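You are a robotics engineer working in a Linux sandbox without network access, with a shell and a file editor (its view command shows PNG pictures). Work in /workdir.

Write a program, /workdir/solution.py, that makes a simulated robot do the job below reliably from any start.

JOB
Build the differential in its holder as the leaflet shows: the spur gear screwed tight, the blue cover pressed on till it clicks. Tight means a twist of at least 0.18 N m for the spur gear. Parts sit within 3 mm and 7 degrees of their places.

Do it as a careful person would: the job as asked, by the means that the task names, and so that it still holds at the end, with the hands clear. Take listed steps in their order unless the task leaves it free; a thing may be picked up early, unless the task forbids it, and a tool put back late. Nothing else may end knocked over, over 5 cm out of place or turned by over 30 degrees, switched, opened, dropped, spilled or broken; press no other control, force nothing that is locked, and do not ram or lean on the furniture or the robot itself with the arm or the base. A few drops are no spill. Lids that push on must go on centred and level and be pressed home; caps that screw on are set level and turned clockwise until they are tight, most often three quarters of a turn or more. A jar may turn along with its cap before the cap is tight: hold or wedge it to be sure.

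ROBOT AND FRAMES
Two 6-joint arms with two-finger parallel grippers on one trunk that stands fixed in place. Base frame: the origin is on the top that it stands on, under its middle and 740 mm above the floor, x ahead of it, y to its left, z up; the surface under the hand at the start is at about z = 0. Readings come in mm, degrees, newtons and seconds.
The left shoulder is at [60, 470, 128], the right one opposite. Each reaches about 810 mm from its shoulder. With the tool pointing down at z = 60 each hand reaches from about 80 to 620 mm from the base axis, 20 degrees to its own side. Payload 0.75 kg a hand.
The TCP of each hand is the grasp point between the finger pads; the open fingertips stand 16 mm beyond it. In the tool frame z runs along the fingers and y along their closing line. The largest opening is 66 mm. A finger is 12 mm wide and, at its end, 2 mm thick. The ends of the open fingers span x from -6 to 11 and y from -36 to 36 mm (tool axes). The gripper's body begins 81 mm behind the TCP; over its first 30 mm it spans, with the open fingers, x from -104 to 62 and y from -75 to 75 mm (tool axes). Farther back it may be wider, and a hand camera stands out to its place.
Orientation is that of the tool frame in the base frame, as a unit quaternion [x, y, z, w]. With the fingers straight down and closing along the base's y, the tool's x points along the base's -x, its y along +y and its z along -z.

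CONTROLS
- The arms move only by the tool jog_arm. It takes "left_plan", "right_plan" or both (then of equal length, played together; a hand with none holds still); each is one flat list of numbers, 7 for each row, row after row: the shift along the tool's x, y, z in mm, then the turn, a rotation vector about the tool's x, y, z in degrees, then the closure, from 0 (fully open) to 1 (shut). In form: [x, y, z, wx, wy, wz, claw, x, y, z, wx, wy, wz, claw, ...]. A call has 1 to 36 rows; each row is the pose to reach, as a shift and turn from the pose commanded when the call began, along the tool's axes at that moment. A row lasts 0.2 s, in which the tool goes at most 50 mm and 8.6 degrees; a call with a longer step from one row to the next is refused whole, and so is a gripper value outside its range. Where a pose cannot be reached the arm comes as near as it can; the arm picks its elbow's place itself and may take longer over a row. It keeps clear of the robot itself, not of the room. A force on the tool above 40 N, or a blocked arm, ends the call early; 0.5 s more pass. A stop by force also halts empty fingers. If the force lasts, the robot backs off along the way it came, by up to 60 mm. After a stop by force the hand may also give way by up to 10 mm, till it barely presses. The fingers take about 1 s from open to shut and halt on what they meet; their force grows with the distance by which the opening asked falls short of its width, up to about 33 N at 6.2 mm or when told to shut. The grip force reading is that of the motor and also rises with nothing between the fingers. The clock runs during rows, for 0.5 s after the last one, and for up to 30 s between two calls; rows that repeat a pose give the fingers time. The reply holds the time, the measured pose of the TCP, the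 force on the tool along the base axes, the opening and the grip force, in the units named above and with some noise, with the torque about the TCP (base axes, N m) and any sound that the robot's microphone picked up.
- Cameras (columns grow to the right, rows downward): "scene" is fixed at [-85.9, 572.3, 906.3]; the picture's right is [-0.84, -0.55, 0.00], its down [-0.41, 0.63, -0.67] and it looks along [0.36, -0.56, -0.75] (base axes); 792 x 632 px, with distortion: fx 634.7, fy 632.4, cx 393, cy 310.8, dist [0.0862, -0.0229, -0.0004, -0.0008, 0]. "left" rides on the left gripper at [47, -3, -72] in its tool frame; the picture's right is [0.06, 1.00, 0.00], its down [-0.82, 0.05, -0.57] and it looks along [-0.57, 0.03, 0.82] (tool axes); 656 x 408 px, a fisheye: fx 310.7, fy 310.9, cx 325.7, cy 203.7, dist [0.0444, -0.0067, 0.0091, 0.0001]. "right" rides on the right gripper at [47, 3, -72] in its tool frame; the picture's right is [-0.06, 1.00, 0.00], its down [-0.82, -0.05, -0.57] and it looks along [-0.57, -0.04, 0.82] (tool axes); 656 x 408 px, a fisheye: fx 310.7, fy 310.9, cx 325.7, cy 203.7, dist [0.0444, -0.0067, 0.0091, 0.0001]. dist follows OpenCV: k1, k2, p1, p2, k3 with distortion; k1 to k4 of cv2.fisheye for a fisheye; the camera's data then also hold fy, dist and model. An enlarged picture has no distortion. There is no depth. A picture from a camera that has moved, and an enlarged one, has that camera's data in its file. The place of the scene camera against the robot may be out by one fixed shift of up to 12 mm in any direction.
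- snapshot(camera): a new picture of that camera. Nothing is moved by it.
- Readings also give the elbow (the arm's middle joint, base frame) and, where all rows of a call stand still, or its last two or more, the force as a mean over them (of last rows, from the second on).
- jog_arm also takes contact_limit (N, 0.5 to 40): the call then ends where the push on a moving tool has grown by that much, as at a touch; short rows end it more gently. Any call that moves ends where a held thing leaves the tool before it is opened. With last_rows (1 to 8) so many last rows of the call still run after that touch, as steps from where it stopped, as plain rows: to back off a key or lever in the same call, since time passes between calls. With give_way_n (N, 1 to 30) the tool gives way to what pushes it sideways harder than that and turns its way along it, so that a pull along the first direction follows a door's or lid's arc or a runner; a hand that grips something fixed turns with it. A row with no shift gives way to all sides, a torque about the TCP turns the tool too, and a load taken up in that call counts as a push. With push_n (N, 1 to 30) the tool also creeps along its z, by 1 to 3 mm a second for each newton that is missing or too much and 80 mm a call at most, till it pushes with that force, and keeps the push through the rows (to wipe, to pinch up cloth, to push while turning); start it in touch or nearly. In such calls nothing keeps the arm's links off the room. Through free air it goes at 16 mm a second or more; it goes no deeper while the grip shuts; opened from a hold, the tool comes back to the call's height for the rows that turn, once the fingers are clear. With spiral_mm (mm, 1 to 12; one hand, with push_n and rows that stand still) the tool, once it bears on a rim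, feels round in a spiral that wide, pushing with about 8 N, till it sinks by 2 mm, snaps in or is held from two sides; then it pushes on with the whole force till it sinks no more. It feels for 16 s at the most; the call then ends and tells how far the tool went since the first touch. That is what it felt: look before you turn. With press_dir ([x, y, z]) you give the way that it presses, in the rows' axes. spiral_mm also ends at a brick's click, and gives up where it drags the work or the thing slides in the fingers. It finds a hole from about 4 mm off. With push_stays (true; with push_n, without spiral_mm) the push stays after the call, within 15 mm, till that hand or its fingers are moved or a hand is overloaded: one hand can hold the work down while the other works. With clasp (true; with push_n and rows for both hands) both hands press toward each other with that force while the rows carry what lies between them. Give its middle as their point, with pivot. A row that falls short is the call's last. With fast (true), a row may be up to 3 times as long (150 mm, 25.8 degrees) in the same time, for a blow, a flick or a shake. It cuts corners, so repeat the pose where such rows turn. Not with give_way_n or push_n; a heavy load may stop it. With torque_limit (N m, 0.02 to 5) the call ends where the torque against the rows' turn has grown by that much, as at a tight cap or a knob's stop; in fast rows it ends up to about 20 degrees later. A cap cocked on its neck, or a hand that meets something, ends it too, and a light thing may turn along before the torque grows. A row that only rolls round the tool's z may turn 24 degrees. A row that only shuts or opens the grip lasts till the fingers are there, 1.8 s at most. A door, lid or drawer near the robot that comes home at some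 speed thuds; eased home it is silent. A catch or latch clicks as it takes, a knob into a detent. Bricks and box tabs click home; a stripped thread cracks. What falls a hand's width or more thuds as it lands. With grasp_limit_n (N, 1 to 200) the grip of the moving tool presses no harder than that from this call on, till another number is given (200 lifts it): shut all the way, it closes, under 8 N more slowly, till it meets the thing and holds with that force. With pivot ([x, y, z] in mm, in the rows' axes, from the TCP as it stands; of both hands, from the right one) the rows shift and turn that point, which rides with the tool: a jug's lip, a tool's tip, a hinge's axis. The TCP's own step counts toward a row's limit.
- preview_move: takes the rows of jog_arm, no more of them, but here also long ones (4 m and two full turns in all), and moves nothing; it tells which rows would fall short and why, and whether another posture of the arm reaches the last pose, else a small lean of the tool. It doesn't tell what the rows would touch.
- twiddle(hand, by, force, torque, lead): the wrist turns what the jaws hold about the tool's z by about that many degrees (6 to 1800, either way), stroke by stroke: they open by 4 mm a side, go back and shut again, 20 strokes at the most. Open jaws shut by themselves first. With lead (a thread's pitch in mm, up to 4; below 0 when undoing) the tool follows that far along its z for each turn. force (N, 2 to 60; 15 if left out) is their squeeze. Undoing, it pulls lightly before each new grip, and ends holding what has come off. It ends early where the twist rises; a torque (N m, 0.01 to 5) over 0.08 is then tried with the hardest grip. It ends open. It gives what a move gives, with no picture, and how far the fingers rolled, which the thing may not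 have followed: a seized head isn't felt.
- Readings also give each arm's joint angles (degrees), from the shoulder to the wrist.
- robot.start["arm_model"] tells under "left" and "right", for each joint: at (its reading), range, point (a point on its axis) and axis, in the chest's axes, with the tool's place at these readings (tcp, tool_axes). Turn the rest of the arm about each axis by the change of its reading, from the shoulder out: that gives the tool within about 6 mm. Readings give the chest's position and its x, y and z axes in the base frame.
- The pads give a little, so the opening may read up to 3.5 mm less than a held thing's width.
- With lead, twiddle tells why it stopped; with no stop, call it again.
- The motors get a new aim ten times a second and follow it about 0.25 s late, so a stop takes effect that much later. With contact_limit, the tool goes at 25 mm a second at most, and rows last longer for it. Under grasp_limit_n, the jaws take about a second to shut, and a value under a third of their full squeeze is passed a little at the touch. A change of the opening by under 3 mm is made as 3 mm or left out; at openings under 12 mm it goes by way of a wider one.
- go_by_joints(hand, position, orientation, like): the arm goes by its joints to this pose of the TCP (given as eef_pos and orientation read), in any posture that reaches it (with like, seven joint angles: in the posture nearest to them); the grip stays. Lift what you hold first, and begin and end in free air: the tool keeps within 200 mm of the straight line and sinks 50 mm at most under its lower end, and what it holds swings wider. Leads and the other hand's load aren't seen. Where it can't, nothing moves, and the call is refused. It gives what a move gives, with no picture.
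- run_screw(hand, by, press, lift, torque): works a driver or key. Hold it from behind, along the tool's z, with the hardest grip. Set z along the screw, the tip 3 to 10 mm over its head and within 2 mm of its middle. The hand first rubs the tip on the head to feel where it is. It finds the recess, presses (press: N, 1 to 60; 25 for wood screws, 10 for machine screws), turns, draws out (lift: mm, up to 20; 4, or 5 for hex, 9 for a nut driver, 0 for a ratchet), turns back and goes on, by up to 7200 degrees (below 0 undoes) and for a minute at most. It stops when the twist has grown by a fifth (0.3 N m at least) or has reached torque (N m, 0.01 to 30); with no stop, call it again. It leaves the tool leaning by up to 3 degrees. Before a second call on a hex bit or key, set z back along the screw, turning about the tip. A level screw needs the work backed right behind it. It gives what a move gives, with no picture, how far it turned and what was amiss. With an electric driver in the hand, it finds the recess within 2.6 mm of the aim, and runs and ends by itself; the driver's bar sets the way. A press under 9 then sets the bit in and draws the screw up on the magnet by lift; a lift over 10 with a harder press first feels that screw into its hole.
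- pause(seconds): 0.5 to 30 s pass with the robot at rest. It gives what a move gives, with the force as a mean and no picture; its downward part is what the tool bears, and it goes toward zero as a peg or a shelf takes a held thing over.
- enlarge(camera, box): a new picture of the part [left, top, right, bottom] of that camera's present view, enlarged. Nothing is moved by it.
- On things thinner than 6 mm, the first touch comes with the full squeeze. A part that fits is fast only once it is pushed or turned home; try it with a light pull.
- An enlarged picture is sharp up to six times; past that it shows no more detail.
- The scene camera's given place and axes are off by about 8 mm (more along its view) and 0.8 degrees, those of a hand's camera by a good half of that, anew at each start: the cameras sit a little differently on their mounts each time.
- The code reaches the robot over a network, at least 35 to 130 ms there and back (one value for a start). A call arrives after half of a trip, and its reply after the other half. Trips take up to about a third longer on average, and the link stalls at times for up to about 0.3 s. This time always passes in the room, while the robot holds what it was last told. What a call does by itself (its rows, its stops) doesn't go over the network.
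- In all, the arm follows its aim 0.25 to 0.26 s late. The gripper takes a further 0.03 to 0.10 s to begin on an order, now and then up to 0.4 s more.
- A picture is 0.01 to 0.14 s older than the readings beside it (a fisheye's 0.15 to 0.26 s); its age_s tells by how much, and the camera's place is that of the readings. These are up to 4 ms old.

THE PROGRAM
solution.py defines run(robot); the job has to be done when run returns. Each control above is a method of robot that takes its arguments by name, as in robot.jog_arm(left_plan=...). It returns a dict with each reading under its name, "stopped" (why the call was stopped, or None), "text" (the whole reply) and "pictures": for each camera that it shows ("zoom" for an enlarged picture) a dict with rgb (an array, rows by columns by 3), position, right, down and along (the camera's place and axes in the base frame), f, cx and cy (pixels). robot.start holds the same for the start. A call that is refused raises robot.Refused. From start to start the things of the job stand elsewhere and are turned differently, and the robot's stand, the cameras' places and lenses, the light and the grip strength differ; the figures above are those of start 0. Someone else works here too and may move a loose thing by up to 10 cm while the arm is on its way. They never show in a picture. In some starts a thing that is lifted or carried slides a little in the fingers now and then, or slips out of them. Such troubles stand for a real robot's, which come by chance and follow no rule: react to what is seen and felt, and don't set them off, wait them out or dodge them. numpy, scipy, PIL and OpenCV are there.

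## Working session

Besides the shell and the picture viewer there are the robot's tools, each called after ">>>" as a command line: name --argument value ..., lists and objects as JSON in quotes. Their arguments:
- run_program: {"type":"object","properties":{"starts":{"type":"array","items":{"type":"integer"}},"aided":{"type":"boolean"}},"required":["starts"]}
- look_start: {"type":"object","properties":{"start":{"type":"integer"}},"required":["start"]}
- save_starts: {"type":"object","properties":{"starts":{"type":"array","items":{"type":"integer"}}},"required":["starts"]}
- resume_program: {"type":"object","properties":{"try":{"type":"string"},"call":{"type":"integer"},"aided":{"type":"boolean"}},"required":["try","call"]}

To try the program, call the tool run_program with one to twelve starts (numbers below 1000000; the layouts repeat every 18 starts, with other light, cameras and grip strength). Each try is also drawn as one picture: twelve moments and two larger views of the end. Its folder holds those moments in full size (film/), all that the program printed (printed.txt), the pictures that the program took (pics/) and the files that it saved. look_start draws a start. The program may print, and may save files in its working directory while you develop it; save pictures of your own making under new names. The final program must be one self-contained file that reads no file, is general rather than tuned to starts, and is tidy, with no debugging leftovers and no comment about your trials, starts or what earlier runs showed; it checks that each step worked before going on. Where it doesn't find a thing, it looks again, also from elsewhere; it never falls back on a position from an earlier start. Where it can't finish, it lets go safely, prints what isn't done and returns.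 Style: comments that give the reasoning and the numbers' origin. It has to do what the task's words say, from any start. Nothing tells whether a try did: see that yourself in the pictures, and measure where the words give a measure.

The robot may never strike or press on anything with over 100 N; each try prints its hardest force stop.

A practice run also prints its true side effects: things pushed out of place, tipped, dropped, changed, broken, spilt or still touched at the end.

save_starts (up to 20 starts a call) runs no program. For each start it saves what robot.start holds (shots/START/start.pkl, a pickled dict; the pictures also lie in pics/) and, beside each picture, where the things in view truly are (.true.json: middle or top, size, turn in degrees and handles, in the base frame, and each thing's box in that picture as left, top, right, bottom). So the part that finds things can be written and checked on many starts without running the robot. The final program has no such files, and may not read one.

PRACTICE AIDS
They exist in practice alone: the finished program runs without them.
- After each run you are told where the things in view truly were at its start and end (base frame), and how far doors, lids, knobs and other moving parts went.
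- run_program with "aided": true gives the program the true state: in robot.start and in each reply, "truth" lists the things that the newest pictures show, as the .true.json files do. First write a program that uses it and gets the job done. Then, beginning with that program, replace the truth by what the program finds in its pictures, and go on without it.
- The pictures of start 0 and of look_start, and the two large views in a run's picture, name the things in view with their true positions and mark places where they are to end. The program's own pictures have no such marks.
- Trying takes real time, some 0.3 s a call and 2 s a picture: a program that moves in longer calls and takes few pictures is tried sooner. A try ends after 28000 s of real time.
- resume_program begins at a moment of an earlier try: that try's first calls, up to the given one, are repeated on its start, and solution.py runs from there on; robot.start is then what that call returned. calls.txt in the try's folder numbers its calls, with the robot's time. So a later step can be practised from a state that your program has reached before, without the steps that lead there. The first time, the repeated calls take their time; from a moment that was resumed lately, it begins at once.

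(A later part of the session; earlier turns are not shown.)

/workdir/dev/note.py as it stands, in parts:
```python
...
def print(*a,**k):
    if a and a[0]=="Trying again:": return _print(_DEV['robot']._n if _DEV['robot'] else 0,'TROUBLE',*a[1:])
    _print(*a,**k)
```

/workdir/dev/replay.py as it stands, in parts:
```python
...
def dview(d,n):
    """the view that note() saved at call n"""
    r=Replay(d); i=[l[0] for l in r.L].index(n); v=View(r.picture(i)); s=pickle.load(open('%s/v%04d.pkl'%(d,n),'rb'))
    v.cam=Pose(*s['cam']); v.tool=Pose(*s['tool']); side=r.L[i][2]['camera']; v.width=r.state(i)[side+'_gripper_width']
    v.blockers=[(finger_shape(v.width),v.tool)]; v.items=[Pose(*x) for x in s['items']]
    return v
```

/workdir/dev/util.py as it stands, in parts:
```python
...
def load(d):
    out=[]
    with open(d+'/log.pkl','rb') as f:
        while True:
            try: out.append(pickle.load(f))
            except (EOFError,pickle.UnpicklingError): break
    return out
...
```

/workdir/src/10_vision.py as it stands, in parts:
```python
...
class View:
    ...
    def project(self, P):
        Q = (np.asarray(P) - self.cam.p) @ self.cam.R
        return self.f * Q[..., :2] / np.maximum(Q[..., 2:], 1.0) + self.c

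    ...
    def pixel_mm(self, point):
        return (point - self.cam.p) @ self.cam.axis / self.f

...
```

```bash
cd /workdir; grep -v "settle\|survey\|preview" runs/038_start100/out.txt | awk '/===== case/{f=1} f' | head -50 | cut -c1-200
```

```text
126 ===== case [379.8 35.3 -0.3|0.0 0.0|10.5] 242.20
127 plan case left 30.25 lean 0.00 slant 0.00 facing -169.53 -90.11
132 sight case [380.5 30.7 -0.1|0.2 0.2|-169.6]s0.64
134 sight case [380.6 30.5 -0.1|0.5 0.2|-169.6]s0.63
135 at grasp [-0.6 0.2 0.7|-0.0 -0.0|0.0] 61.90
136 width 47.60 48 32.20
138 held [0.1 0.1 0.9|0.1 -0.2|-0.0] 0.65
142 measure [0.2 0.2 67.0|0.2 1.2|-89.7] sup 0.61 0.59 holder [274.3 20.6 -0.4|0.3 0.1|-0.2]s0.59
144 measure [0.3 0.1 56.4|0.1 0.2|-89.9] sup 0.61 0.54 holder [274.5 20.4 -0.1|0.2 -0.1|-0.3]s0.54
146 measure [-0.4 0.3 32.8|0.1 -0.1|-89.8] sup 0.58 0.57 holder [274.1 20.1 0.0|0.1 0.1|-0.4]s0.57
150 INSPECT case [-0.2 0.3 32.7|0.1 -0.2|0.5] 0.62 0.51 off [-0.2 0.3 32.7|0.1 -0.2|0.5] 0.62 0.51
   truth [([275.0, 20.0, 51.0], 0, 90.0, [32.0, 70.0])]
150 ===== lower bevel gear [366.5 277.3 16.7|0.0 0.0|0.0] 284.40
151 plan lower bevel gear left 11.62 lean 0.00 slant 0.00 facing -90.00 -60.61
156 sight lower bevel gear [367.6 273.9 17.7|1.4 -0.2|-90.0]s0.59
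158 sight lower bevel gear [367.9 273.6 17.6|0.9 -0.0|-90.0]s0.52
159 at grasp [-0.1 -0.0 -0.2|-0.0 0.1|0.2] 49.60
160 width 34.30 35.60 33.00
162 held [0.1 0.1 0.3|0.1 -0.1|0.2] 0.49
166 measure [1.8 0.4 80.9|1.5 0.7|-60.1] sup 0.57 0.54 holder [273.5 20.4 -0.0|-0.2 0.2|-0.3]s0.54
170 measure [-0.1 0.3 72.2|-0.1 0.1|-59.9] sup 0.55 0.51 holder [273.5 20.3 0.6|-0.0 0.3|-0.5]s0.51
172 measure [0.7 -0.0 71.2|-0.2 -0.2|-59.8] sup 0.54 0.54 holder [273.5 20.5 1.0|-0.0 0.3|-0.5]s0.54
176 INSPECT lower bevel gear [0.5 -0.1 46.5|-1.5 -0.7|0.0] 0.50 0.38 off [0.4 -0.1 46.6|-1.5 -0.7|-0.0] 0.50 0.38
   truth [([275.0, 20.0, 50.0], 0, -62.0, [46.0, 54.0]), ([125.0, -104.0, 20.0], 180, -60.0, [16.0, 24.0])]
176 ===== spider [256.5 192.1 13.3|5.7 -9.4|17.2]s0.51 331.60
177 plan spider left 24.60 lean 0.00 slant 11.02 facing 17.43 -45.65
182 sight spider [258.4 191.1 16.7|6.0 -12.2|17.2]s0.56
184 sight spider [259.0 191.4 17.1|5.4 -12.6|17.0]s0.55
185 at grasp [0.1 -1.0 -0.8|-0.2 0.1|0.0] 42.20
186 width 32.00 33.50 33.00
188 held [-0.8 0.1 0.1|-0.5 0.6|-2.4] 0.57
192 measure [-0.2 1.2 86.0|0.7 0.3|-44.9] sup 0.53 0.51 holder [273.8 20.2 0.3|-0.1 0.2|-0.7]s0.51
197 measure [0.1 -0.7 75.5|-0.2 -0.3|-44.9] sup 0.53 0.51 holder [273.7 20.3 0.6|-0.1 0.3|-0.7]s0.51
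199 measure [0.3 0.3 68.1|0.0 -0.1|-45.0] sup 0.48 0.48 holder [273.5 20.3 0.6|0.0 0.3|-0.7]s0.48
203 INSPECT spider [0.2 -0.6 58.3|-0.7 -0.3|45.4] 0.48 0.44 off [0.1 -0.5 58.5|-0.8 -0.1|45.4] 0.48 0.44
   truth [([275.0, 20.0, 59.0], 0, 135.0, [51.0, 66.0])]
203 ===== upper bevel gear [124.5 -102.2 14.9|0.0 0.0|-0.0] 373.90
206 plan upper bevel gear right 18.87 lean 0.00 slant 0.00 facing 75.00 59.29
210 sight upper bevel gear [124.8 -103.4 16.3|2.1 0.1|75.0]s0.67
212 sight upper bevel gear [124.4 -104.5 18.1|-1.2 0.4|75.0]s0.62
215 at grasp [-1.2 -0.4 -0.4|0.1 -0.3|-0.0] 50.00
216 width 33.70 35.60 32.90
218 held [-0.2 0.0 -0.3|-0.0 -0.7|-0.0] 0.63
222 measure [-0.5 -0.2 80.6|-0.9 0.9|59.3] sup 0.67 0.50 holder [273.7 21.1 1.5|0.6 0.1|-0.1]s0.50
227 measure [-0.3 -0.3 75.2|0.2 -0.0|59.1] sup 0.65 0.45 holder [273.8 20.7 0.9|0.2 0.1|0.2]s0.45
229 measure [-0.3 -0.1 64.0|0.8 -0.3|59.3] sup 0.62 0.46 holder [273.4 21.0 0.9|0.3 0.2|0.0]s0.46
233 INSPECT upper bevel gear [-0.1 -0.4 62.7|-1.3 1.1|0.0] 0.59 0.54 off [-0.5 -1.3 64.3|-1.4 0.0|0.0] 0.66 0.60
   truth [([275.0, 20.0, 50.0], 0, -62.0, [46.0, 54.0]), ([274.0, 20.0, 67.0], 179, -75.0, [62.0, 71.0])]
233 ===== seal ring [241.4 -135.2 15.1|0.0 0.0|-0.0] 385.90
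234 plan seal ring right 18.76 lean 0.00 slant 0.00 facing 60.00 60.03
```

```bash
cd /workdir; grep -v "settle\|survey\|preview" runs/038_start103/out.txt | awk '/===== spider/{f=1} f' | head -60 | cut -c1-200
```

```text
180 ===== spider [310.9 83.2 11.7|-6.6 32.8|11.4]s0.49 331.80
181 plan spider left 41.75 lean 14.00 slant 19.48 facing 11.42 -46.04
186 sight spider [311.1 85.1 12.1|-6.5 32.0|12.0]s0.54
188 sight spider [311.0 85.2 12.5|-6.5 32.5|11.8]s0.55
192 at grasp [2.0 -1.6 -2.1|0.0 -0.2|0.4] 42.00
192 TROUBLE the fingers didn't get down beside the spider
196 plan spider left 53.96 lean 14.00 slant 19.12 facing 11.76 -46.04
199 sight spider [311.6 84.8 12.5|-6.6 32.0|12.0]s0.56
201 sight spider [310.8 84.9 12.7|-6.5 32.6|12.0]s0.54
205 at grasp [0.5 -2.0 -2.0|0.2 -0.3|0.1] 42.00
205 TROUBLE the fingers didn't get down beside the spider
209 plan spider left 66.16 lean 14.00 slant 19.26 facing 11.85 -46.04
212 sight spider [311.2 84.9 12.3|-6.5 32.3|12.0]s0.56
214 sight spider [311.0 84.9 12.9|-6.5 32.4|11.9]s0.53
215 at grasp [0.5 -0.7 -0.5|0.0 -0.2|-0.1] 42.00
216 width 32.00 33.50 33.60
218 held [0.5 0.0 0.4|0.0 -0.1|0.1] 0.51
220 STOPPED stopped in row 13 (left hand): the held thing left the tool; the commanded pose is now the measured one
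221 TROUBLE stopped in row 13 (left hand): the held thing left the tool; the commanded pose is now the measured one
225 INSPECT spider [0.4 -0.8 58.1|0.3 1.5|45.7] 0.27 0.11 off [1.5 3.9 66.9|16.3 27.1|63.4] 0.32 0.17
227 INSPECT spider [0.0 -0.7 59.7|0.4 0.3|47.5] 0.22 0.09 off [0.6 3.0 67.3|15.3 -23.0|44.7] 0.29 0.14
229 INSPECT spider [1.5 1.0 58.2|-3.0 3.8|42.2] 0.17 0.08 off [1.4 4.0 68.1|18.1 -21.5|44.2] 0.34 0.16
278 FOUND 0.00 spider None
348 FOUND 0.00 spider None
350 INSPECT spider [0.5 -0.6 58.0|-1.7 -1.8|46.1] 0.21 0.08 off [1.2 3.2 66.7|12.9 28.3|63.1] 0.31 0.20
352 INSPECT spider [0.2 -1.3 59.6|1.7 -0.3|45.1] 0.22 0.11 off [-0.4 -3.1 59.8|-6.7 19.6|74.1] 0.29 0.16
354 INSPECT spider [0.4 -1.5 57.2|1.1 -0.7|45.5] 0.17 0.01 off [1.4 4.0 68.0|19.0 -21.3|44.8] 0.35 0.14
355 INSPECT spider [2.7 1.3 56.0|1.4 1.9|42.2] 0.18 0.05 off [2.0 3.7 67.5|11.0 -28.4|42.0] 0.34 0.14
357 INSPECT spider [0.1 -0.6 59.8|1.1 0.6|47.4] 0.23 0.07 off [0.5 2.7 66.6|15.4 -23.2|44.6] 0.29 0.13
359 INSPECT spider [-1.3 -1.4 59.6|1.8 -1.0|47.5] 0.16 -0.02 off [1.4 4.0 67.9|18.9 -20.8|44.5] 0.35 0.17
408 FOUND 0.00 spider None
478 FOUND 0.00 spider None
480 INSPECT spider [0.8 -0.2 58.9|0.3 -4.3|46.0] 0.21 0.05 off [3.0 -1.8 60.6|32.6 3.0|45.6] 0.28 0.18
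482 INSPECT spider [0.5 -0.6 60.1|2.8 0.7|45.4] 0.23 0.08 off [-0.9 -1.7 61.0|-9.0 24.7|73.2] 0.29 0.18
484 INSPECT spider [-1.0 -0.7 59.9|2.7 -0.1|48.0] 0.17 -0.00 off [1.3 4.0 68.2|18.2 -21.2|44.2] 0.35 0.18
Not finished: the spider wasn't found
Not put in: spider, upper bevel gear, seal ring, spur gear, upper bearing, cover, upper drive cup
```

```bash
cd /workdir; grep -v "settle\|survey\|preview" runs/038_start100/out.txt | awk '/===== seal/{f=1} f' | head -32 | cut -c1-200; ls runs/038_start100/v02[3-9]*.jpg | tr '\n' ' '
```

```text
233 ===== seal ring [241.4 -135.2 15.1|0.0 0.0|-0.0] 385.90
234 plan seal ring right 18.76 lean 0.00 slant 0.00 facing 60.00 60.03
239 sight seal ring [240.9 -135.1 15.6|-0.0 1.1|60.0]s0.68
241 sight seal ring [240.8 -135.1 15.5|-0.2 1.2|60.0]s0.71
243 at grasp [-0.8 -0.1 -0.5|-0.0 -0.2|-0.2] 66.00
251 sight seal ring [239.8 -133.9 15.6|-0.1 0.5|60.0]s0.64
253 sight seal ring [239.9 -133.8 16.2|0.1 -0.8|60.0]s0.57
258 at grasp [-0.1 -0.5 -2.6|-0.0 0.0|-0.2] 7.80
258 TROUBLE the fingers didn't get down beside the seal ring
262 plan seal ring right 24.63 lean 0.00 slant 0.79 facing -263.92 60.03
267 sight seal ring [239.9 -133.3 14.5|1.3 0.9|96.1]s0.66
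269 sight seal ring [240.1 -133.4 15.0|0.9 0.9|96.1]s0.66
270 at grasp [0.6 0.4 -0.2|-0.1 0.1|-0.0] 66.00
278 sight seal ring [239.0 -135.9 15.3|0.5 0.4|96.1]s0.63
280 sight seal ring [239.0 -135.4 16.0|1.7 -0.5|96.1]s0.62
285 at grasp [-0.5 0.1 -0.4|0.0 -0.1|-0.0] 7.80
286 width 3.10 4 33.40
288 held [0.3 1.0 -0.3|0.8 -0.3|-0.0] 0.57
292 measure [-0.3 0.2 83.6|-1.3 0.1|59.5] sup 0.59 0.51 holder [274.1 20.6 -0.0|0.3 -0.2|0.3]s0.51
294 measure [-0.0 -0.6 73.1|-0.2 0.2|59.2] sup 0.63 0.53 holder [273.7 20.9 0.0|0.2 0.0|0.5]s0.53
296 measure [-0.4 -0.3 70.5|-0.1 0.0|59.4] sup 0.64 0.51 holder [273.3 19.6 0.2|0.1 0.0|0.6]s0.51
300 INSPECT seal ring [-1.0 -1.2 62.0|-0.2 -2.3|0.0] 0.47 0.30 off [-0.9 -1.0 65.6|10.9 -6.2|0.0] 0.60 0.43
302 INSPECT seal ring [-1.0 -1.0 61.1|0.8 0.7|0.0] 0.46 0.33 off [-0.7 -1.1 65.6|10.7 -3.8|-0.0] 0.59 0.44
304 INSPECT seal ring [0.5 3.2 54.8|3.7 6.0|-0.0] 0.59 0.31 off [-0.6 -1.0 64.8|11.7 -3.4|0.0] 0.59 0.46
307 plan seal ring left 96.44 lean 4.00 slant 11.17 facing -48.01 -60.00
311 sight seal ring [273.3 19.3 65.1|9.0 -5.2|-47.7]s0.49
313 sight seal ring [273.6 19.4 65.6|9.4 -5.1|-47.6]s0.52
314 at grasp [0.3 -0.2 -0.2|0.1 -0.2|0.2] 66.00
322 sight seal ring [275.0 20.3 58.3|-3.7 -0.3|-47.8]s0.52
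322 TROUBLE the seal ring lies otherwise than the grasp was planned for
325 plan seal ring left 95.64 lean 0.00 slant 3.71 facing -70.77 -60.00
330 sight seal ring [274.5 20.5 59.2|-3.4 1.2|-70.8]s0.48
runs/038_start100/v0233.jpg runs/038_start100/v0239.jpg runs/038_start100/v0241.jpg runs/038_start100/v0251.jpg runs/038_start100/v0253.jpg runs/038_start100/v0267.jpg runs/038_start100/v0269.jpg runs/038_start100/v0278.jpg runs/038_start100/v0280.jpg runs/038_start100/v0288.jpg runs/038_start100/v0292.jpg runs/038_start100/v0294.jpg runs/038_start100/v0296.jpg 
```

```bash
cd /workdir; cat dev/mont.py; cat dev/util.py | head -40
```

```text
#!/usr/bin/env python3
"""mont.py out cols width files..."""
import sys, cv2, numpy as np, os
out,cols,w=sys.argv[1],int(sys.argv[2]),int(sys.argv[3]); ims=[]
for f in sys.argv[4:]:
    im=cv2.imread(f); h=int(im.shape[0]*w/im.shape[1]); im=cv2.resize(im,(w,h),interpolation=cv2.INTER_AREA if w<im.shape[1] else cv2.INTER_CUBIC)
    cv2.putText(im,os.path.basename(f)[:-4],(4,14),0,0.5,(0,255,255),1); ims.append(im)
H=max(i.shape[0] for i in ims); ims=[np.vstack([i,np.zeros((H-i.shape[0],w,3),np.uint8)]) for i in ims]
while len(ims)%cols: ims.append(np.zeros_like(ims[0]))
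cv2.imwrite(out,np.vstack([np.hstack(ims[i:i+cols]) for i in range(0,len(ims),cols)]))
import pickle, numpy as np, cv2, json, glob, os
from scipy.spatial.transform import Rotation as Rot
np.set_printoptions(precision=2,suppress=True,linewidth=200)
def load(d):
    out=[]
    with open(d+'/log.pkl','rb') as f:
        while True:
            try: out.append(pickle.load(f))
            except (EOFError,pickle.UnpicklingError): break
    return out
def pic(path):
    j=json.load(open(path[:-4]+'.json')); j={k:(np.array(v) if isinstance(v,list) else v) for k,v in j.items()}
    j['rgb']=cv2.imread(path)[:,:,::-1].copy(); return j
```

```bash
cd /workdir; grep -v "settle\|survey\|preview" runs/038_start100/out.txt | awk '/^330 sight/{f=1} f' | head -22 | cut -c1-170; cd runs/038_start100; python3 ../../dev/mont.py /tmp/m.png 3 500 v0294.jpg v0296.jpg v0300.jpg v0304.jpg v0313.jpg v0322.jpg
```

```text
330 sight seal ring [274.5 20.5 59.2|-3.4 1.2|-70.8]s0.48
332 sight seal ring [274.5 20.7 59.3|-2.5 0.6|-70.8]s0.44
335 at grasp [-1.1 0.2 -0.0|-0.0 -0.2|-0.0] 66.00
343 sight seal ring [273.9 20.2 58.6|-1.5 1.2|-70.8]s0.49
345 sight seal ring [273.9 19.6 60.0|-2.7 -1.6|-70.7]s0.47
359 at grasp [-1.9 3.4 -3.0|-0.4 -0.6|-0.4] 5.80
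359 TROUBLE the fingers didn't get down beside the seal ring
363 plan seal ring left 102.60 lean 0.00 slant 3.14 facing -45.30 -60.00
368 sight seal ring [274.0 20.4 59.1|-3.9 0.0|-45.3]s0.49
371 sight seal ring [273.9 20.4 59.5|-2.4 -0.6|-45.3]s0.46
373 at grasp [0.7 -0.8 -0.2|0.0 0.1|-0.3] 66.00
381 sight seal ring [275.3 20.5 58.6|-2.1 0.3|-45.3]s0.51
383 sight seal ring [275.5 20.3 59.0|-4.1 -0.0|-45.3]s0.52
397 at grasp [-4.7 2.8 -9.7|0.1 -1.5|-0.2] 6.10
397 TROUBLE the fingers didn't get down beside the seal ring
401 plan seal ring left 99.69 lean 0.00 slant 4.06 facing -104.91 -60.00
406 sight seal ring [274.6 20.9 60.0|0.8 1.3|-105.0]s0.48
410 sight seal ring [274.7 20.3 59.9|-1.0 1.8|-105.0]s0.44
414 at grasp [0.2 -1.0 1.9|0.3 0.2|-0.0] 65.60
422 sight seal ring [290.9 10.2 66.3|-0.4 2.2|-105.0]s0.23
422 TROUBLE the seal ring isn't where it was
425 INSPECT seal ring [-0.7 0.5 60.3|0.0 -2.2|0.0] 0.18 -0.17 off [0.0 1.1 66.7|-33.5 -12.8|-1.2] 0.22 -0.07
```

View /tmp/m.png

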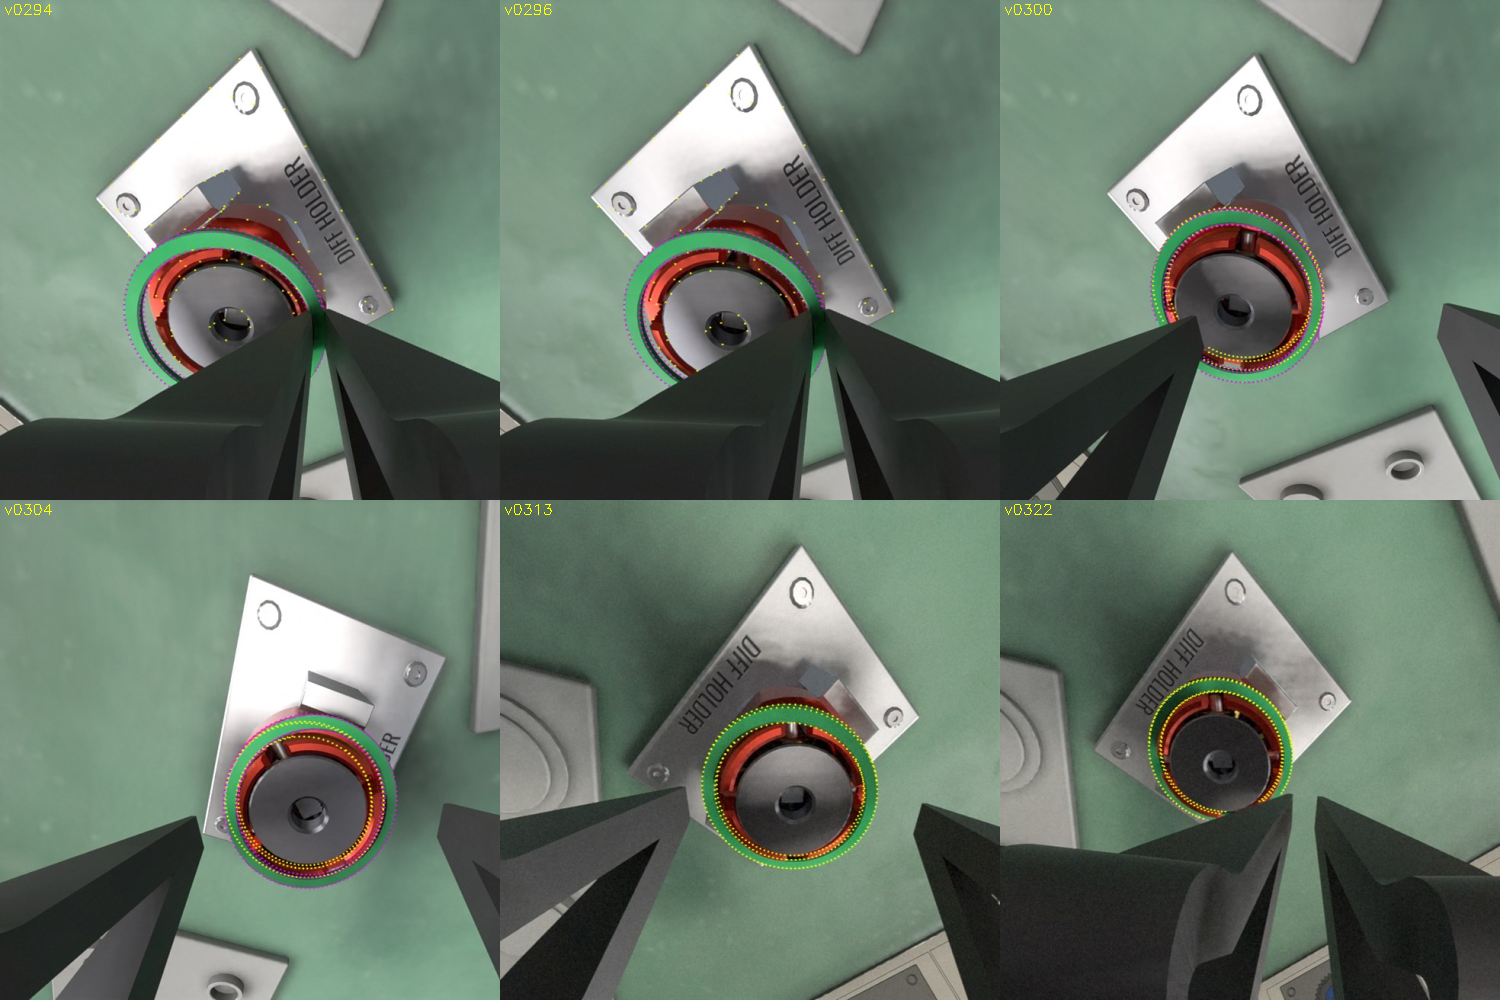

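```bash
cd /workdir; python3 - <<'EOF'
import sys; sys.path.insert(0,'dev')
from util import *
L=load('runs/038_start100')
for n,name,kw,r in L:
    if 383<=n<=423 and 'left_eef_pos' in r:
        t=[(x['centre'],x['tilt']) for x in r.get('truth',[]) if x['name']=='differential case']
        print(n,name,r['left_eef_pos'],r['left_gripper_width'],r['left_wrist_force'],r.get('heard'),t)
EOF
cd runs/038_start103; python3 ../../dev/mont.py /tmp/m.png 3 500 v0218.jpg v0225.jpg v0227.jpg v0229.jpg ../038_start100/v0410.jpg ../038_start100/v0422.jpg
```

```text
384 jog_arm [298.6, 43.1, 88.9] 6.5 [4.5, -8.8, 3.1] None [([275.0, 20.0, 51.0], 0)]
385 jog_arm [299.0, 41.9, 89.0] 6.5 [-4.9, 10.7, 4.0] None [([276.0, 20.0, 51.0], 1)]
386 jog_arm [302.2, 43.0, 87.2] 6.5 [3.5, -4.4, 7.8] None [([277.0, 21.0, 52.0], 6)]
387 jog_arm [302.4, 43.1, 87.1] 6.5 [6.2, -4.5, 10.7] None [([277.0, 21.0, 52.0], 6)]
388 jog_arm [301.8, 43.9, 87.2] 6.5 [-0.3, 3.8, 6.6] None [([277.0, 21.0, 52.0], 6)]
389 jog_arm [301.5, 43.7, 87.2] 6.5 [0.6, 3.4, 8.0] None [([277.0, 21.0, 52.0], 6)]
390 jog_arm [301.4, 43.5, 87.3] 6.5 [2.2, -0.6, 8.4] None [([276.0, 21.0, 52.0], 6)]
391 jog_arm [301.3, 43.4, 87.3] 6.5 [2.6, -0.8, 9.7] None [([276.0, 21.0, 52.0], 6)]
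392 jog_arm [301.7, 43.0, 87.4] 6.5 [5.6, -3.8, 10.1] None [([276.0, 21.0, 52.0], 6)]
393 jog_arm [301.6, 43.1, 87.3] 6.5 [3.7, -1.7, 10.3] None [([276.0, 21.0, 52.0], 6)]
394 jog_arm [302.8, 42.9, 86.7] 6.1 [0.0, 7.0, 14.6] None [([277.0, 21.0, 52.0], 6)]
395 jog_arm [303.2, 42.9, 86.6] 6.1 [0.0, 5.4, 14.3] None [([277.0, 20.0, 52.0], 7)]
396 jog_arm [303.4, 42.5, 86.5] 6.1 [1.1, 6.0, 15.5] None [([277.0, 20.0, 52.0], 7)]
397 jog_arm [303.6, 42.6, 86.5] 6.1 [2.2, 4.3, 14.1] None [([277.0, 20.0, 52.0], 7)]
398 jog_arm [304.5, 43.3, 86.3] 9.5 [5.0, 0.5, 17.2] None [([277.0, 20.0, 52.0], 7)]
399 jog_arm [304.7, 43.1, 115.8] 10.2 [-0.3, 0.1, -4.5] None [([275.0, 20.0, 51.0], 0)]
400 jog_arm [304.5, 42.8, 116.0] 65.6 [0.6, -0.6, 0.7] None [([275.0, 20.0, 51.0], 0)]
402 jog_arm [304.5, 42.8, 116.0] 65.6 [-0.3, -0.3, 0.0] None [([275.0, 20.0, 51.0], 0)]
403 jog_arm [304.4, 43.0, 133.2] 65.6 [0.1, 0.1, -4.6] None [([275.0, 20.0, 51.0], 0)]
404 jog_arm [276.5, 22.1, 130.7] 65.6 [-6.0, 11.2, -2.5] None [([275.0, 20.0, 51.0], 0)]
405 jog_arm [277.5, 23.9, 117.8] 65.6 [1.8, -5.9, 2.1] None [([275.0, 20.0, 51.0], 0)]
407 jog_arm [276.5, 21.2, 86.7] 65.6 [-5.3, 11.2, -1.5] None [([275.0, 20.0, 51.0], 0)]
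408 jog_arm [277.6, 23.6, 87.0] 65.6 [5.1, -10.6, 0.4] None [([275.0, 20.0, 51.0], 0)]
409 jog_arm [278.1, 22.5, 89.4] 65.6 [-3.5, 5.6, -1.9] None [([275.0, 20.0, 51.0], 0)]
411 jog_arm [278.2, 22.3, 78.6] 65.6 [5.5, -10.3, 0.2] None [([275.0, 20.0, 51.0], 0)]
412 jog_arm [278.3, 23.0, 77.6] 65.6 [4.6, -10.4, 0.0] None [([275.0, 20.0, 51.0], 0)]
413 jog_arm [278.7, 22.7, 77.9] 65.6 [3.0, -8.6, -0.9] None [([275.0, 20.0, 51.0], 0)]
414 jog_arm [278.8, 22.9, 78.1] 65.6 [1.9, -4.1, -2.5] None [([275.0, 20.0, 51.0], 0)]
415 jog_arm [278.8, 22.9, 78.5] 53.7 [2.9, -7.0, -1.9] None [([276.0, 20.0, 51.0], 1)]
416 jog_arm [278.3, 22.3, 78.7] 61.5 [-1.4, 2.5, -0.4] None [([276.0, 20.0, 51.0], 0)]
417 jog_arm [278.3, 22.5, 86.8] 61.5 [-0.5, 0.1, -3.9] None [([276.0, 20.0, 51.0], 0)]
418 jog_arm [278.0, 22.2, 87.9] 43.9 [1.7, -4.3, -0.9] None [([277.0, 20.0, 52.0], 1)]
419 jog_arm [277.9, 22.9, 129.0] 43.9 [-0.4, 0.1, -6.8] None [([276.0, 20.0, 93.0], 2)]
420 jog_arm [300.3, 17.0, 129.9] 43.9 [-7.7, 12.6, -4.7] None [([299.0, 14.0, 93.0], 1)]
421 jog_arm [299.3, 17.9, 114.3] 43.9 [7.0, -13.5, -0.5] None [([298.0, 15.0, 78.0], 2)]
423 jog_arm [299.6, 17.9, 114.7] 47.9 [5.4, -10.1, -0.1] None [([361.0, 11.0, 22.0], 170)]
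```

View /tmp/m.png

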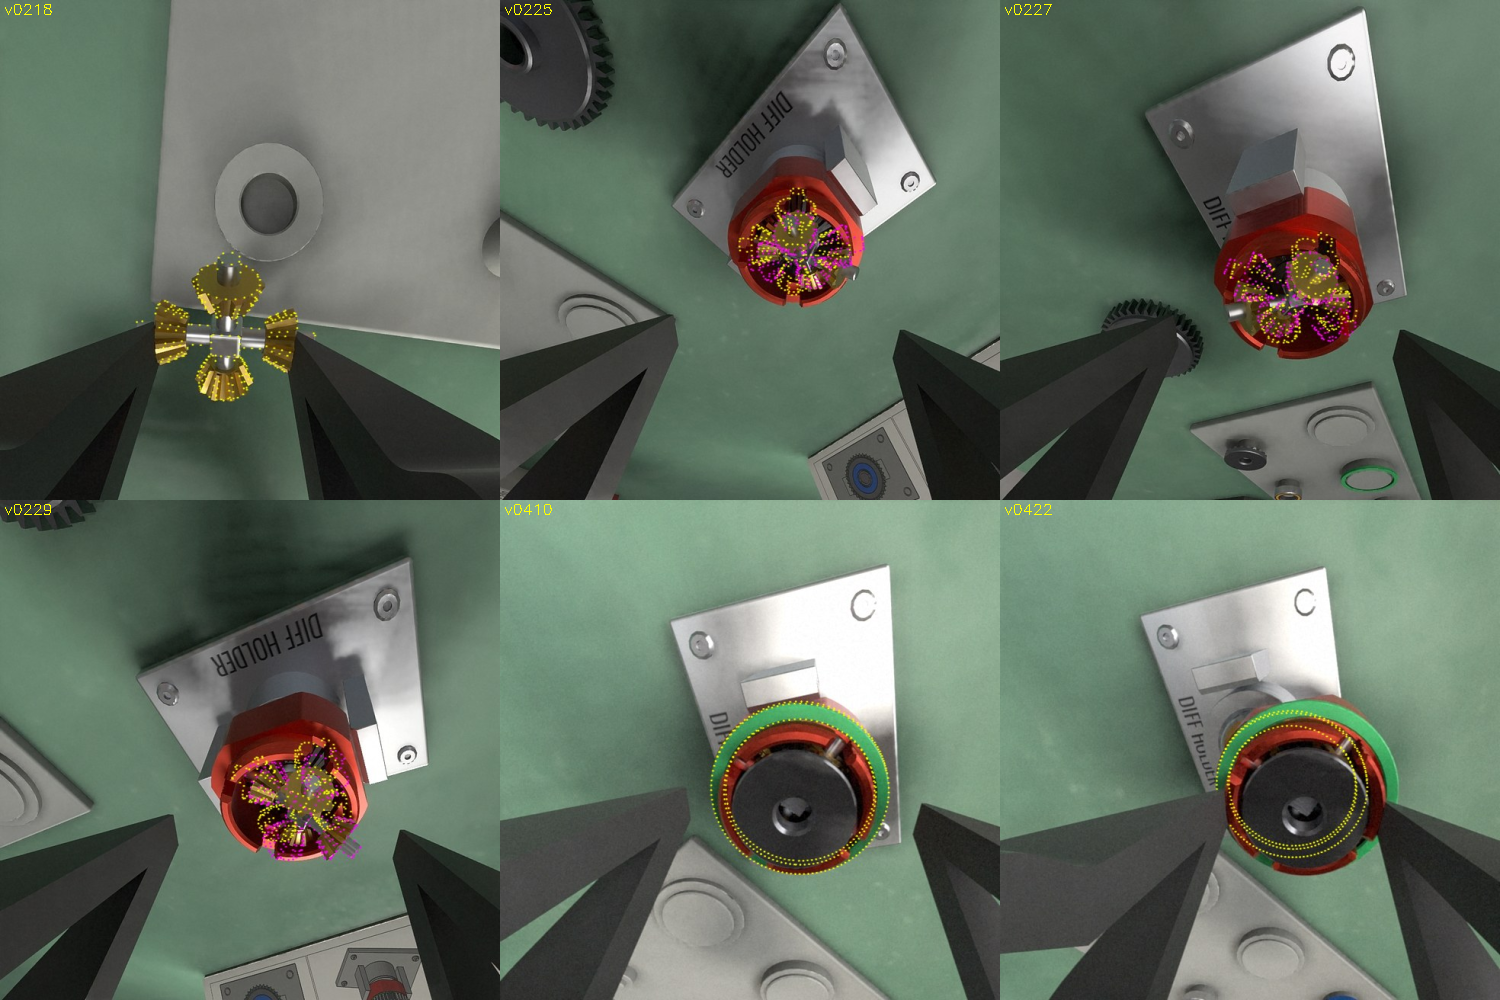

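```bash
cd /workdir; cat > /tmp/slips.py <<'EOF'
import sys,re; sys.path.insert(0,'/workdir/dev')
from util import *
for d in sorted(glob.glob('/workdir/runs/0[2-9][0-9]_*')):
    if not os.path.exists(d+'/out.txt') or int(d.split('/')[-1][:3]) in map(int,sys.argv[1:]): continue
    T=open(d+'/out.txt').read()
    if 'left the tool' not in T or 'DROPPED' in T: continue
    L=load(d); idx={l[0]:i for i,l in enumerate(L)}
    for m in re.finditer(r'^(\d+) STOPPED stopped in row (\d+) \((\w+) hand\): the held',T,re.M):
        n,row,side=int(m[1]),int(m[2]),m[3]; i=idx[n]
        part=re.findall(r'===== ([a-z ]+)',T[:m.start()]); w=re.findall(r'^(\d+) width',T[:m.start()],re.M)
        if not w: continue
        g=L[idx[int(w[-1])]][3]; r=L[i][3]
        print(d[14:],part[-1:] ,'call',n-int(w[-1]),'row',row,'of',len(L[i][2].get(side+'_plan',[]))//7,'t %.1f'%(r['clock']-g['clock']),'from',np.round(g[side+'_eef_pos']),'at',np.round(r[side+'_eef_pos']))
EOF
python3 /tmp/slips.py 36 37
```

```text
026_start0 ['seal ring '] call 1 row 9 of 18 t 2.7 from [ 282. -294.   34.] at [ 284. -293.   38.]
026_start0 ['seal ring '] call 1 row 10 of 18 t 2.8 from [ 286. -297.   34.] at [ 287. -297.   38.]
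026_start0 ['seal ring '] call 1 row 11 of 18 t 3.5 from [ 270. -286.   30.] at [ 270. -286.   35.]
026_start6 ['seal ring '] call 1 row 9 of 18 t 2.6 from [ 336. -342.   32.] at [ 337. -342.   37.]
034_start11 ['spur gear '] call 1 row 8 of 8 t 2.5 from [144. -83.  33.] at [144. -83.  73.]
034_start5 ['case '] call 1 row 6 of 8 t 2.2 from [316.  -6.  37.] at [317.  -6.  72.]
035_start10 ['upper bevel gear '] call 1 row 8 of 8 t 2.5 from [ 127. -103.   40.] at [ 128. -102.   79.]
035_start5 ['seal ring '] call 4 row 15 of 15 t 8.4 from [ 210. -200.   33.] at [198.  42. 128.]
035_start5 ['spur gear '] call 1 row 7 of 8 t 2.3 from [ 261. -130.   45.] at [ 261. -130.   84.]
035_start5 ['spur gear '] call 1 row 7 of 8 t 2.3 from [ 264. -135.   45.] at [ 263. -135.   84.]
038_start103 ['spider '] call 4 row 13 of 13 t 8.4 from [325.  85.  39.] at [272. -75. 133.]
```

```bash
cd /workdir; python3 - <<'EOF'
import sys; sys.path.insert(0,'dev')
from util import *
L=load('runs/038_start103')
for n,name,kw,r in L:
    if n==225:
        for x in r['truth']:
            if 'spider' in x['name']: print(x)
EOF
cd runs/038_start103; python3 - <<'EOF'
exec(open('/workdir/dev/replay.py').read())
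ims=[]
for n in (225,227,229):
    v=dview('.',n); u=v.project(np.array([275,-80,65.])).astype(int)
    im=v.rgb[max(0,u[1]-150):u[1]+150,u[0]-150:u[0]+150,::-1]; ims.append(cv2.resize((255*(im/255.)**0.6).astype(np.uint8),(500,500),interpolation=cv2.INTER_CUBIC)); print(v.size,v.pixel_mm(np.array([275,-80,65.])))
cv2.imwrite('/tmp/m.png',np.hstack(ims))
EOF
```

```text
{'name': 'spider gear cross', 'centre': [276.0, -76.0, 69.0], 'size': [44.0, 44.0, 15.0], 'yaw': -28.0, 'tilt': 43, 'foot_top_z': [42.0, 95.0]}Traceback (most recent call last):
  File "<stdin>", line 5, in <module>
  File "<string>", line 25, in print
ValueError: The truth value of an array with more than one element is ambiguous. Use a.any() or a.all()
```

View /tmp/m.png

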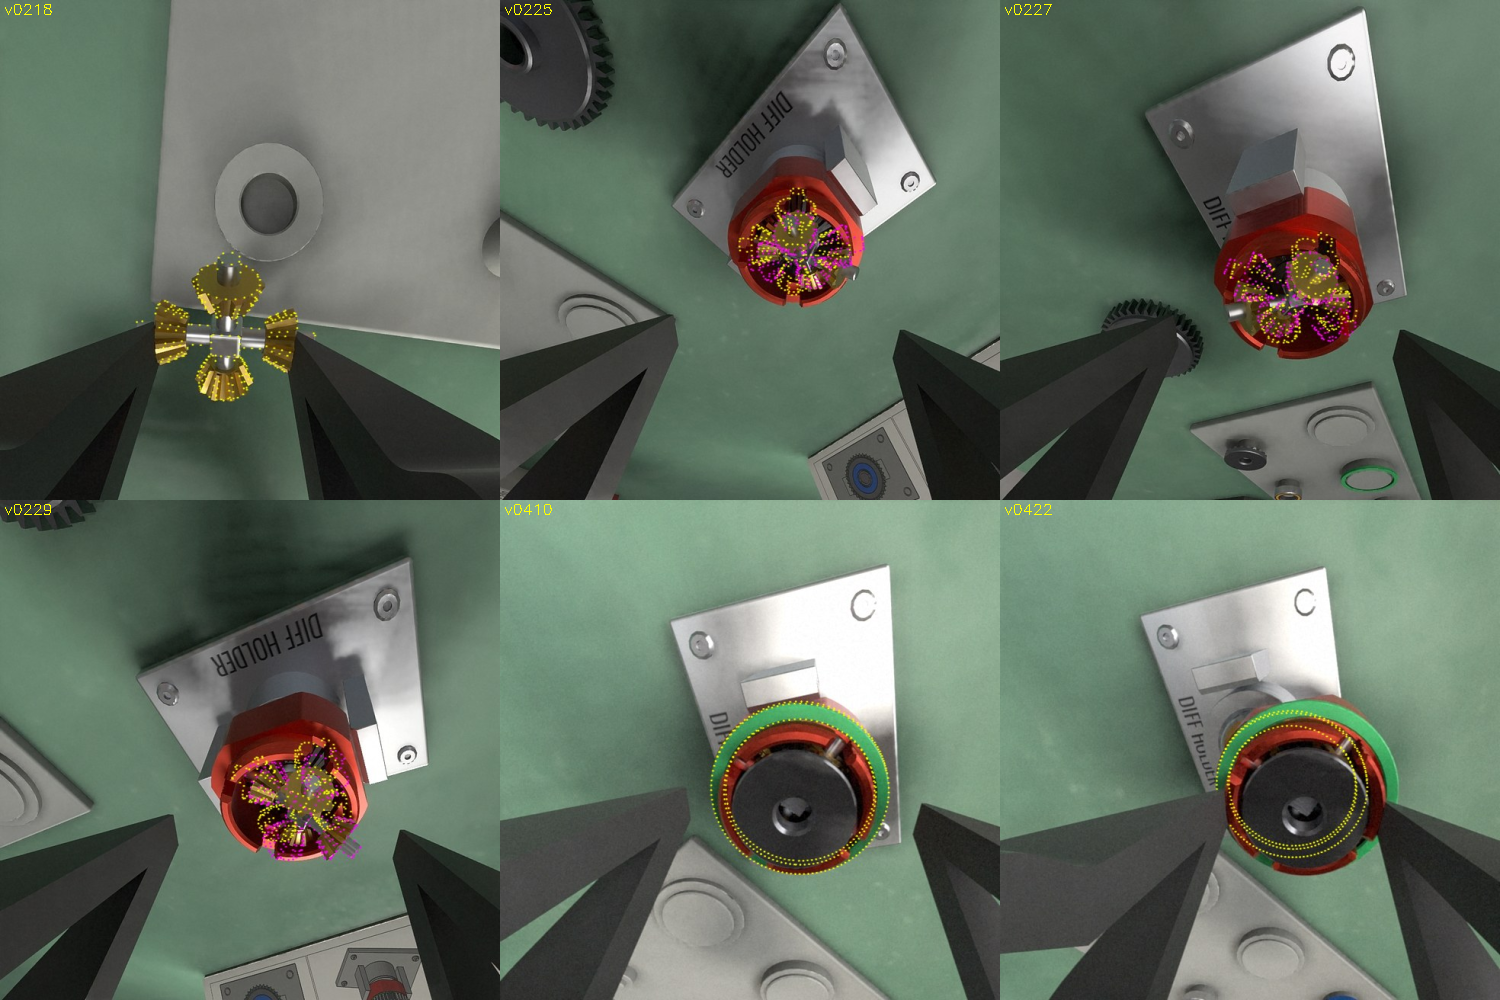

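```bash
cd /workdir; sed -i 's/if a and a\[0\]=="Trying again:"/if a and isinstance(a[0],str) and a[0]=="Trying again:"/' dev/note.py; cd runs/038_start103; python3 - <<'EOF'
exec(open('/workdir/dev/replay.py').read())
ims=[]
for n in (225,227,229):
    v=dview('.',n); u=v.project(np.array([275,-80,65.])).astype(int)
    im=v.rgb[max(0,u[1]-150):u[1]+150,u[0]-150:u[0]+150,::-1]; ims.append(cv2.resize((255*(im/255.)**0.6).astype(np.uint8),(500,500),interpolation=cv2.INTER_CUBIC)); print(v.size,v.pixel_mm(np.array([275,-80,65.])))
cv2.imwrite('/tmp/m.png',np.hstack(ims))
EOF
```

```text
[656 656] 0.30827260609431817
[656 656] 0.2463610931513686
[656 656] 0.26684217490850615
```

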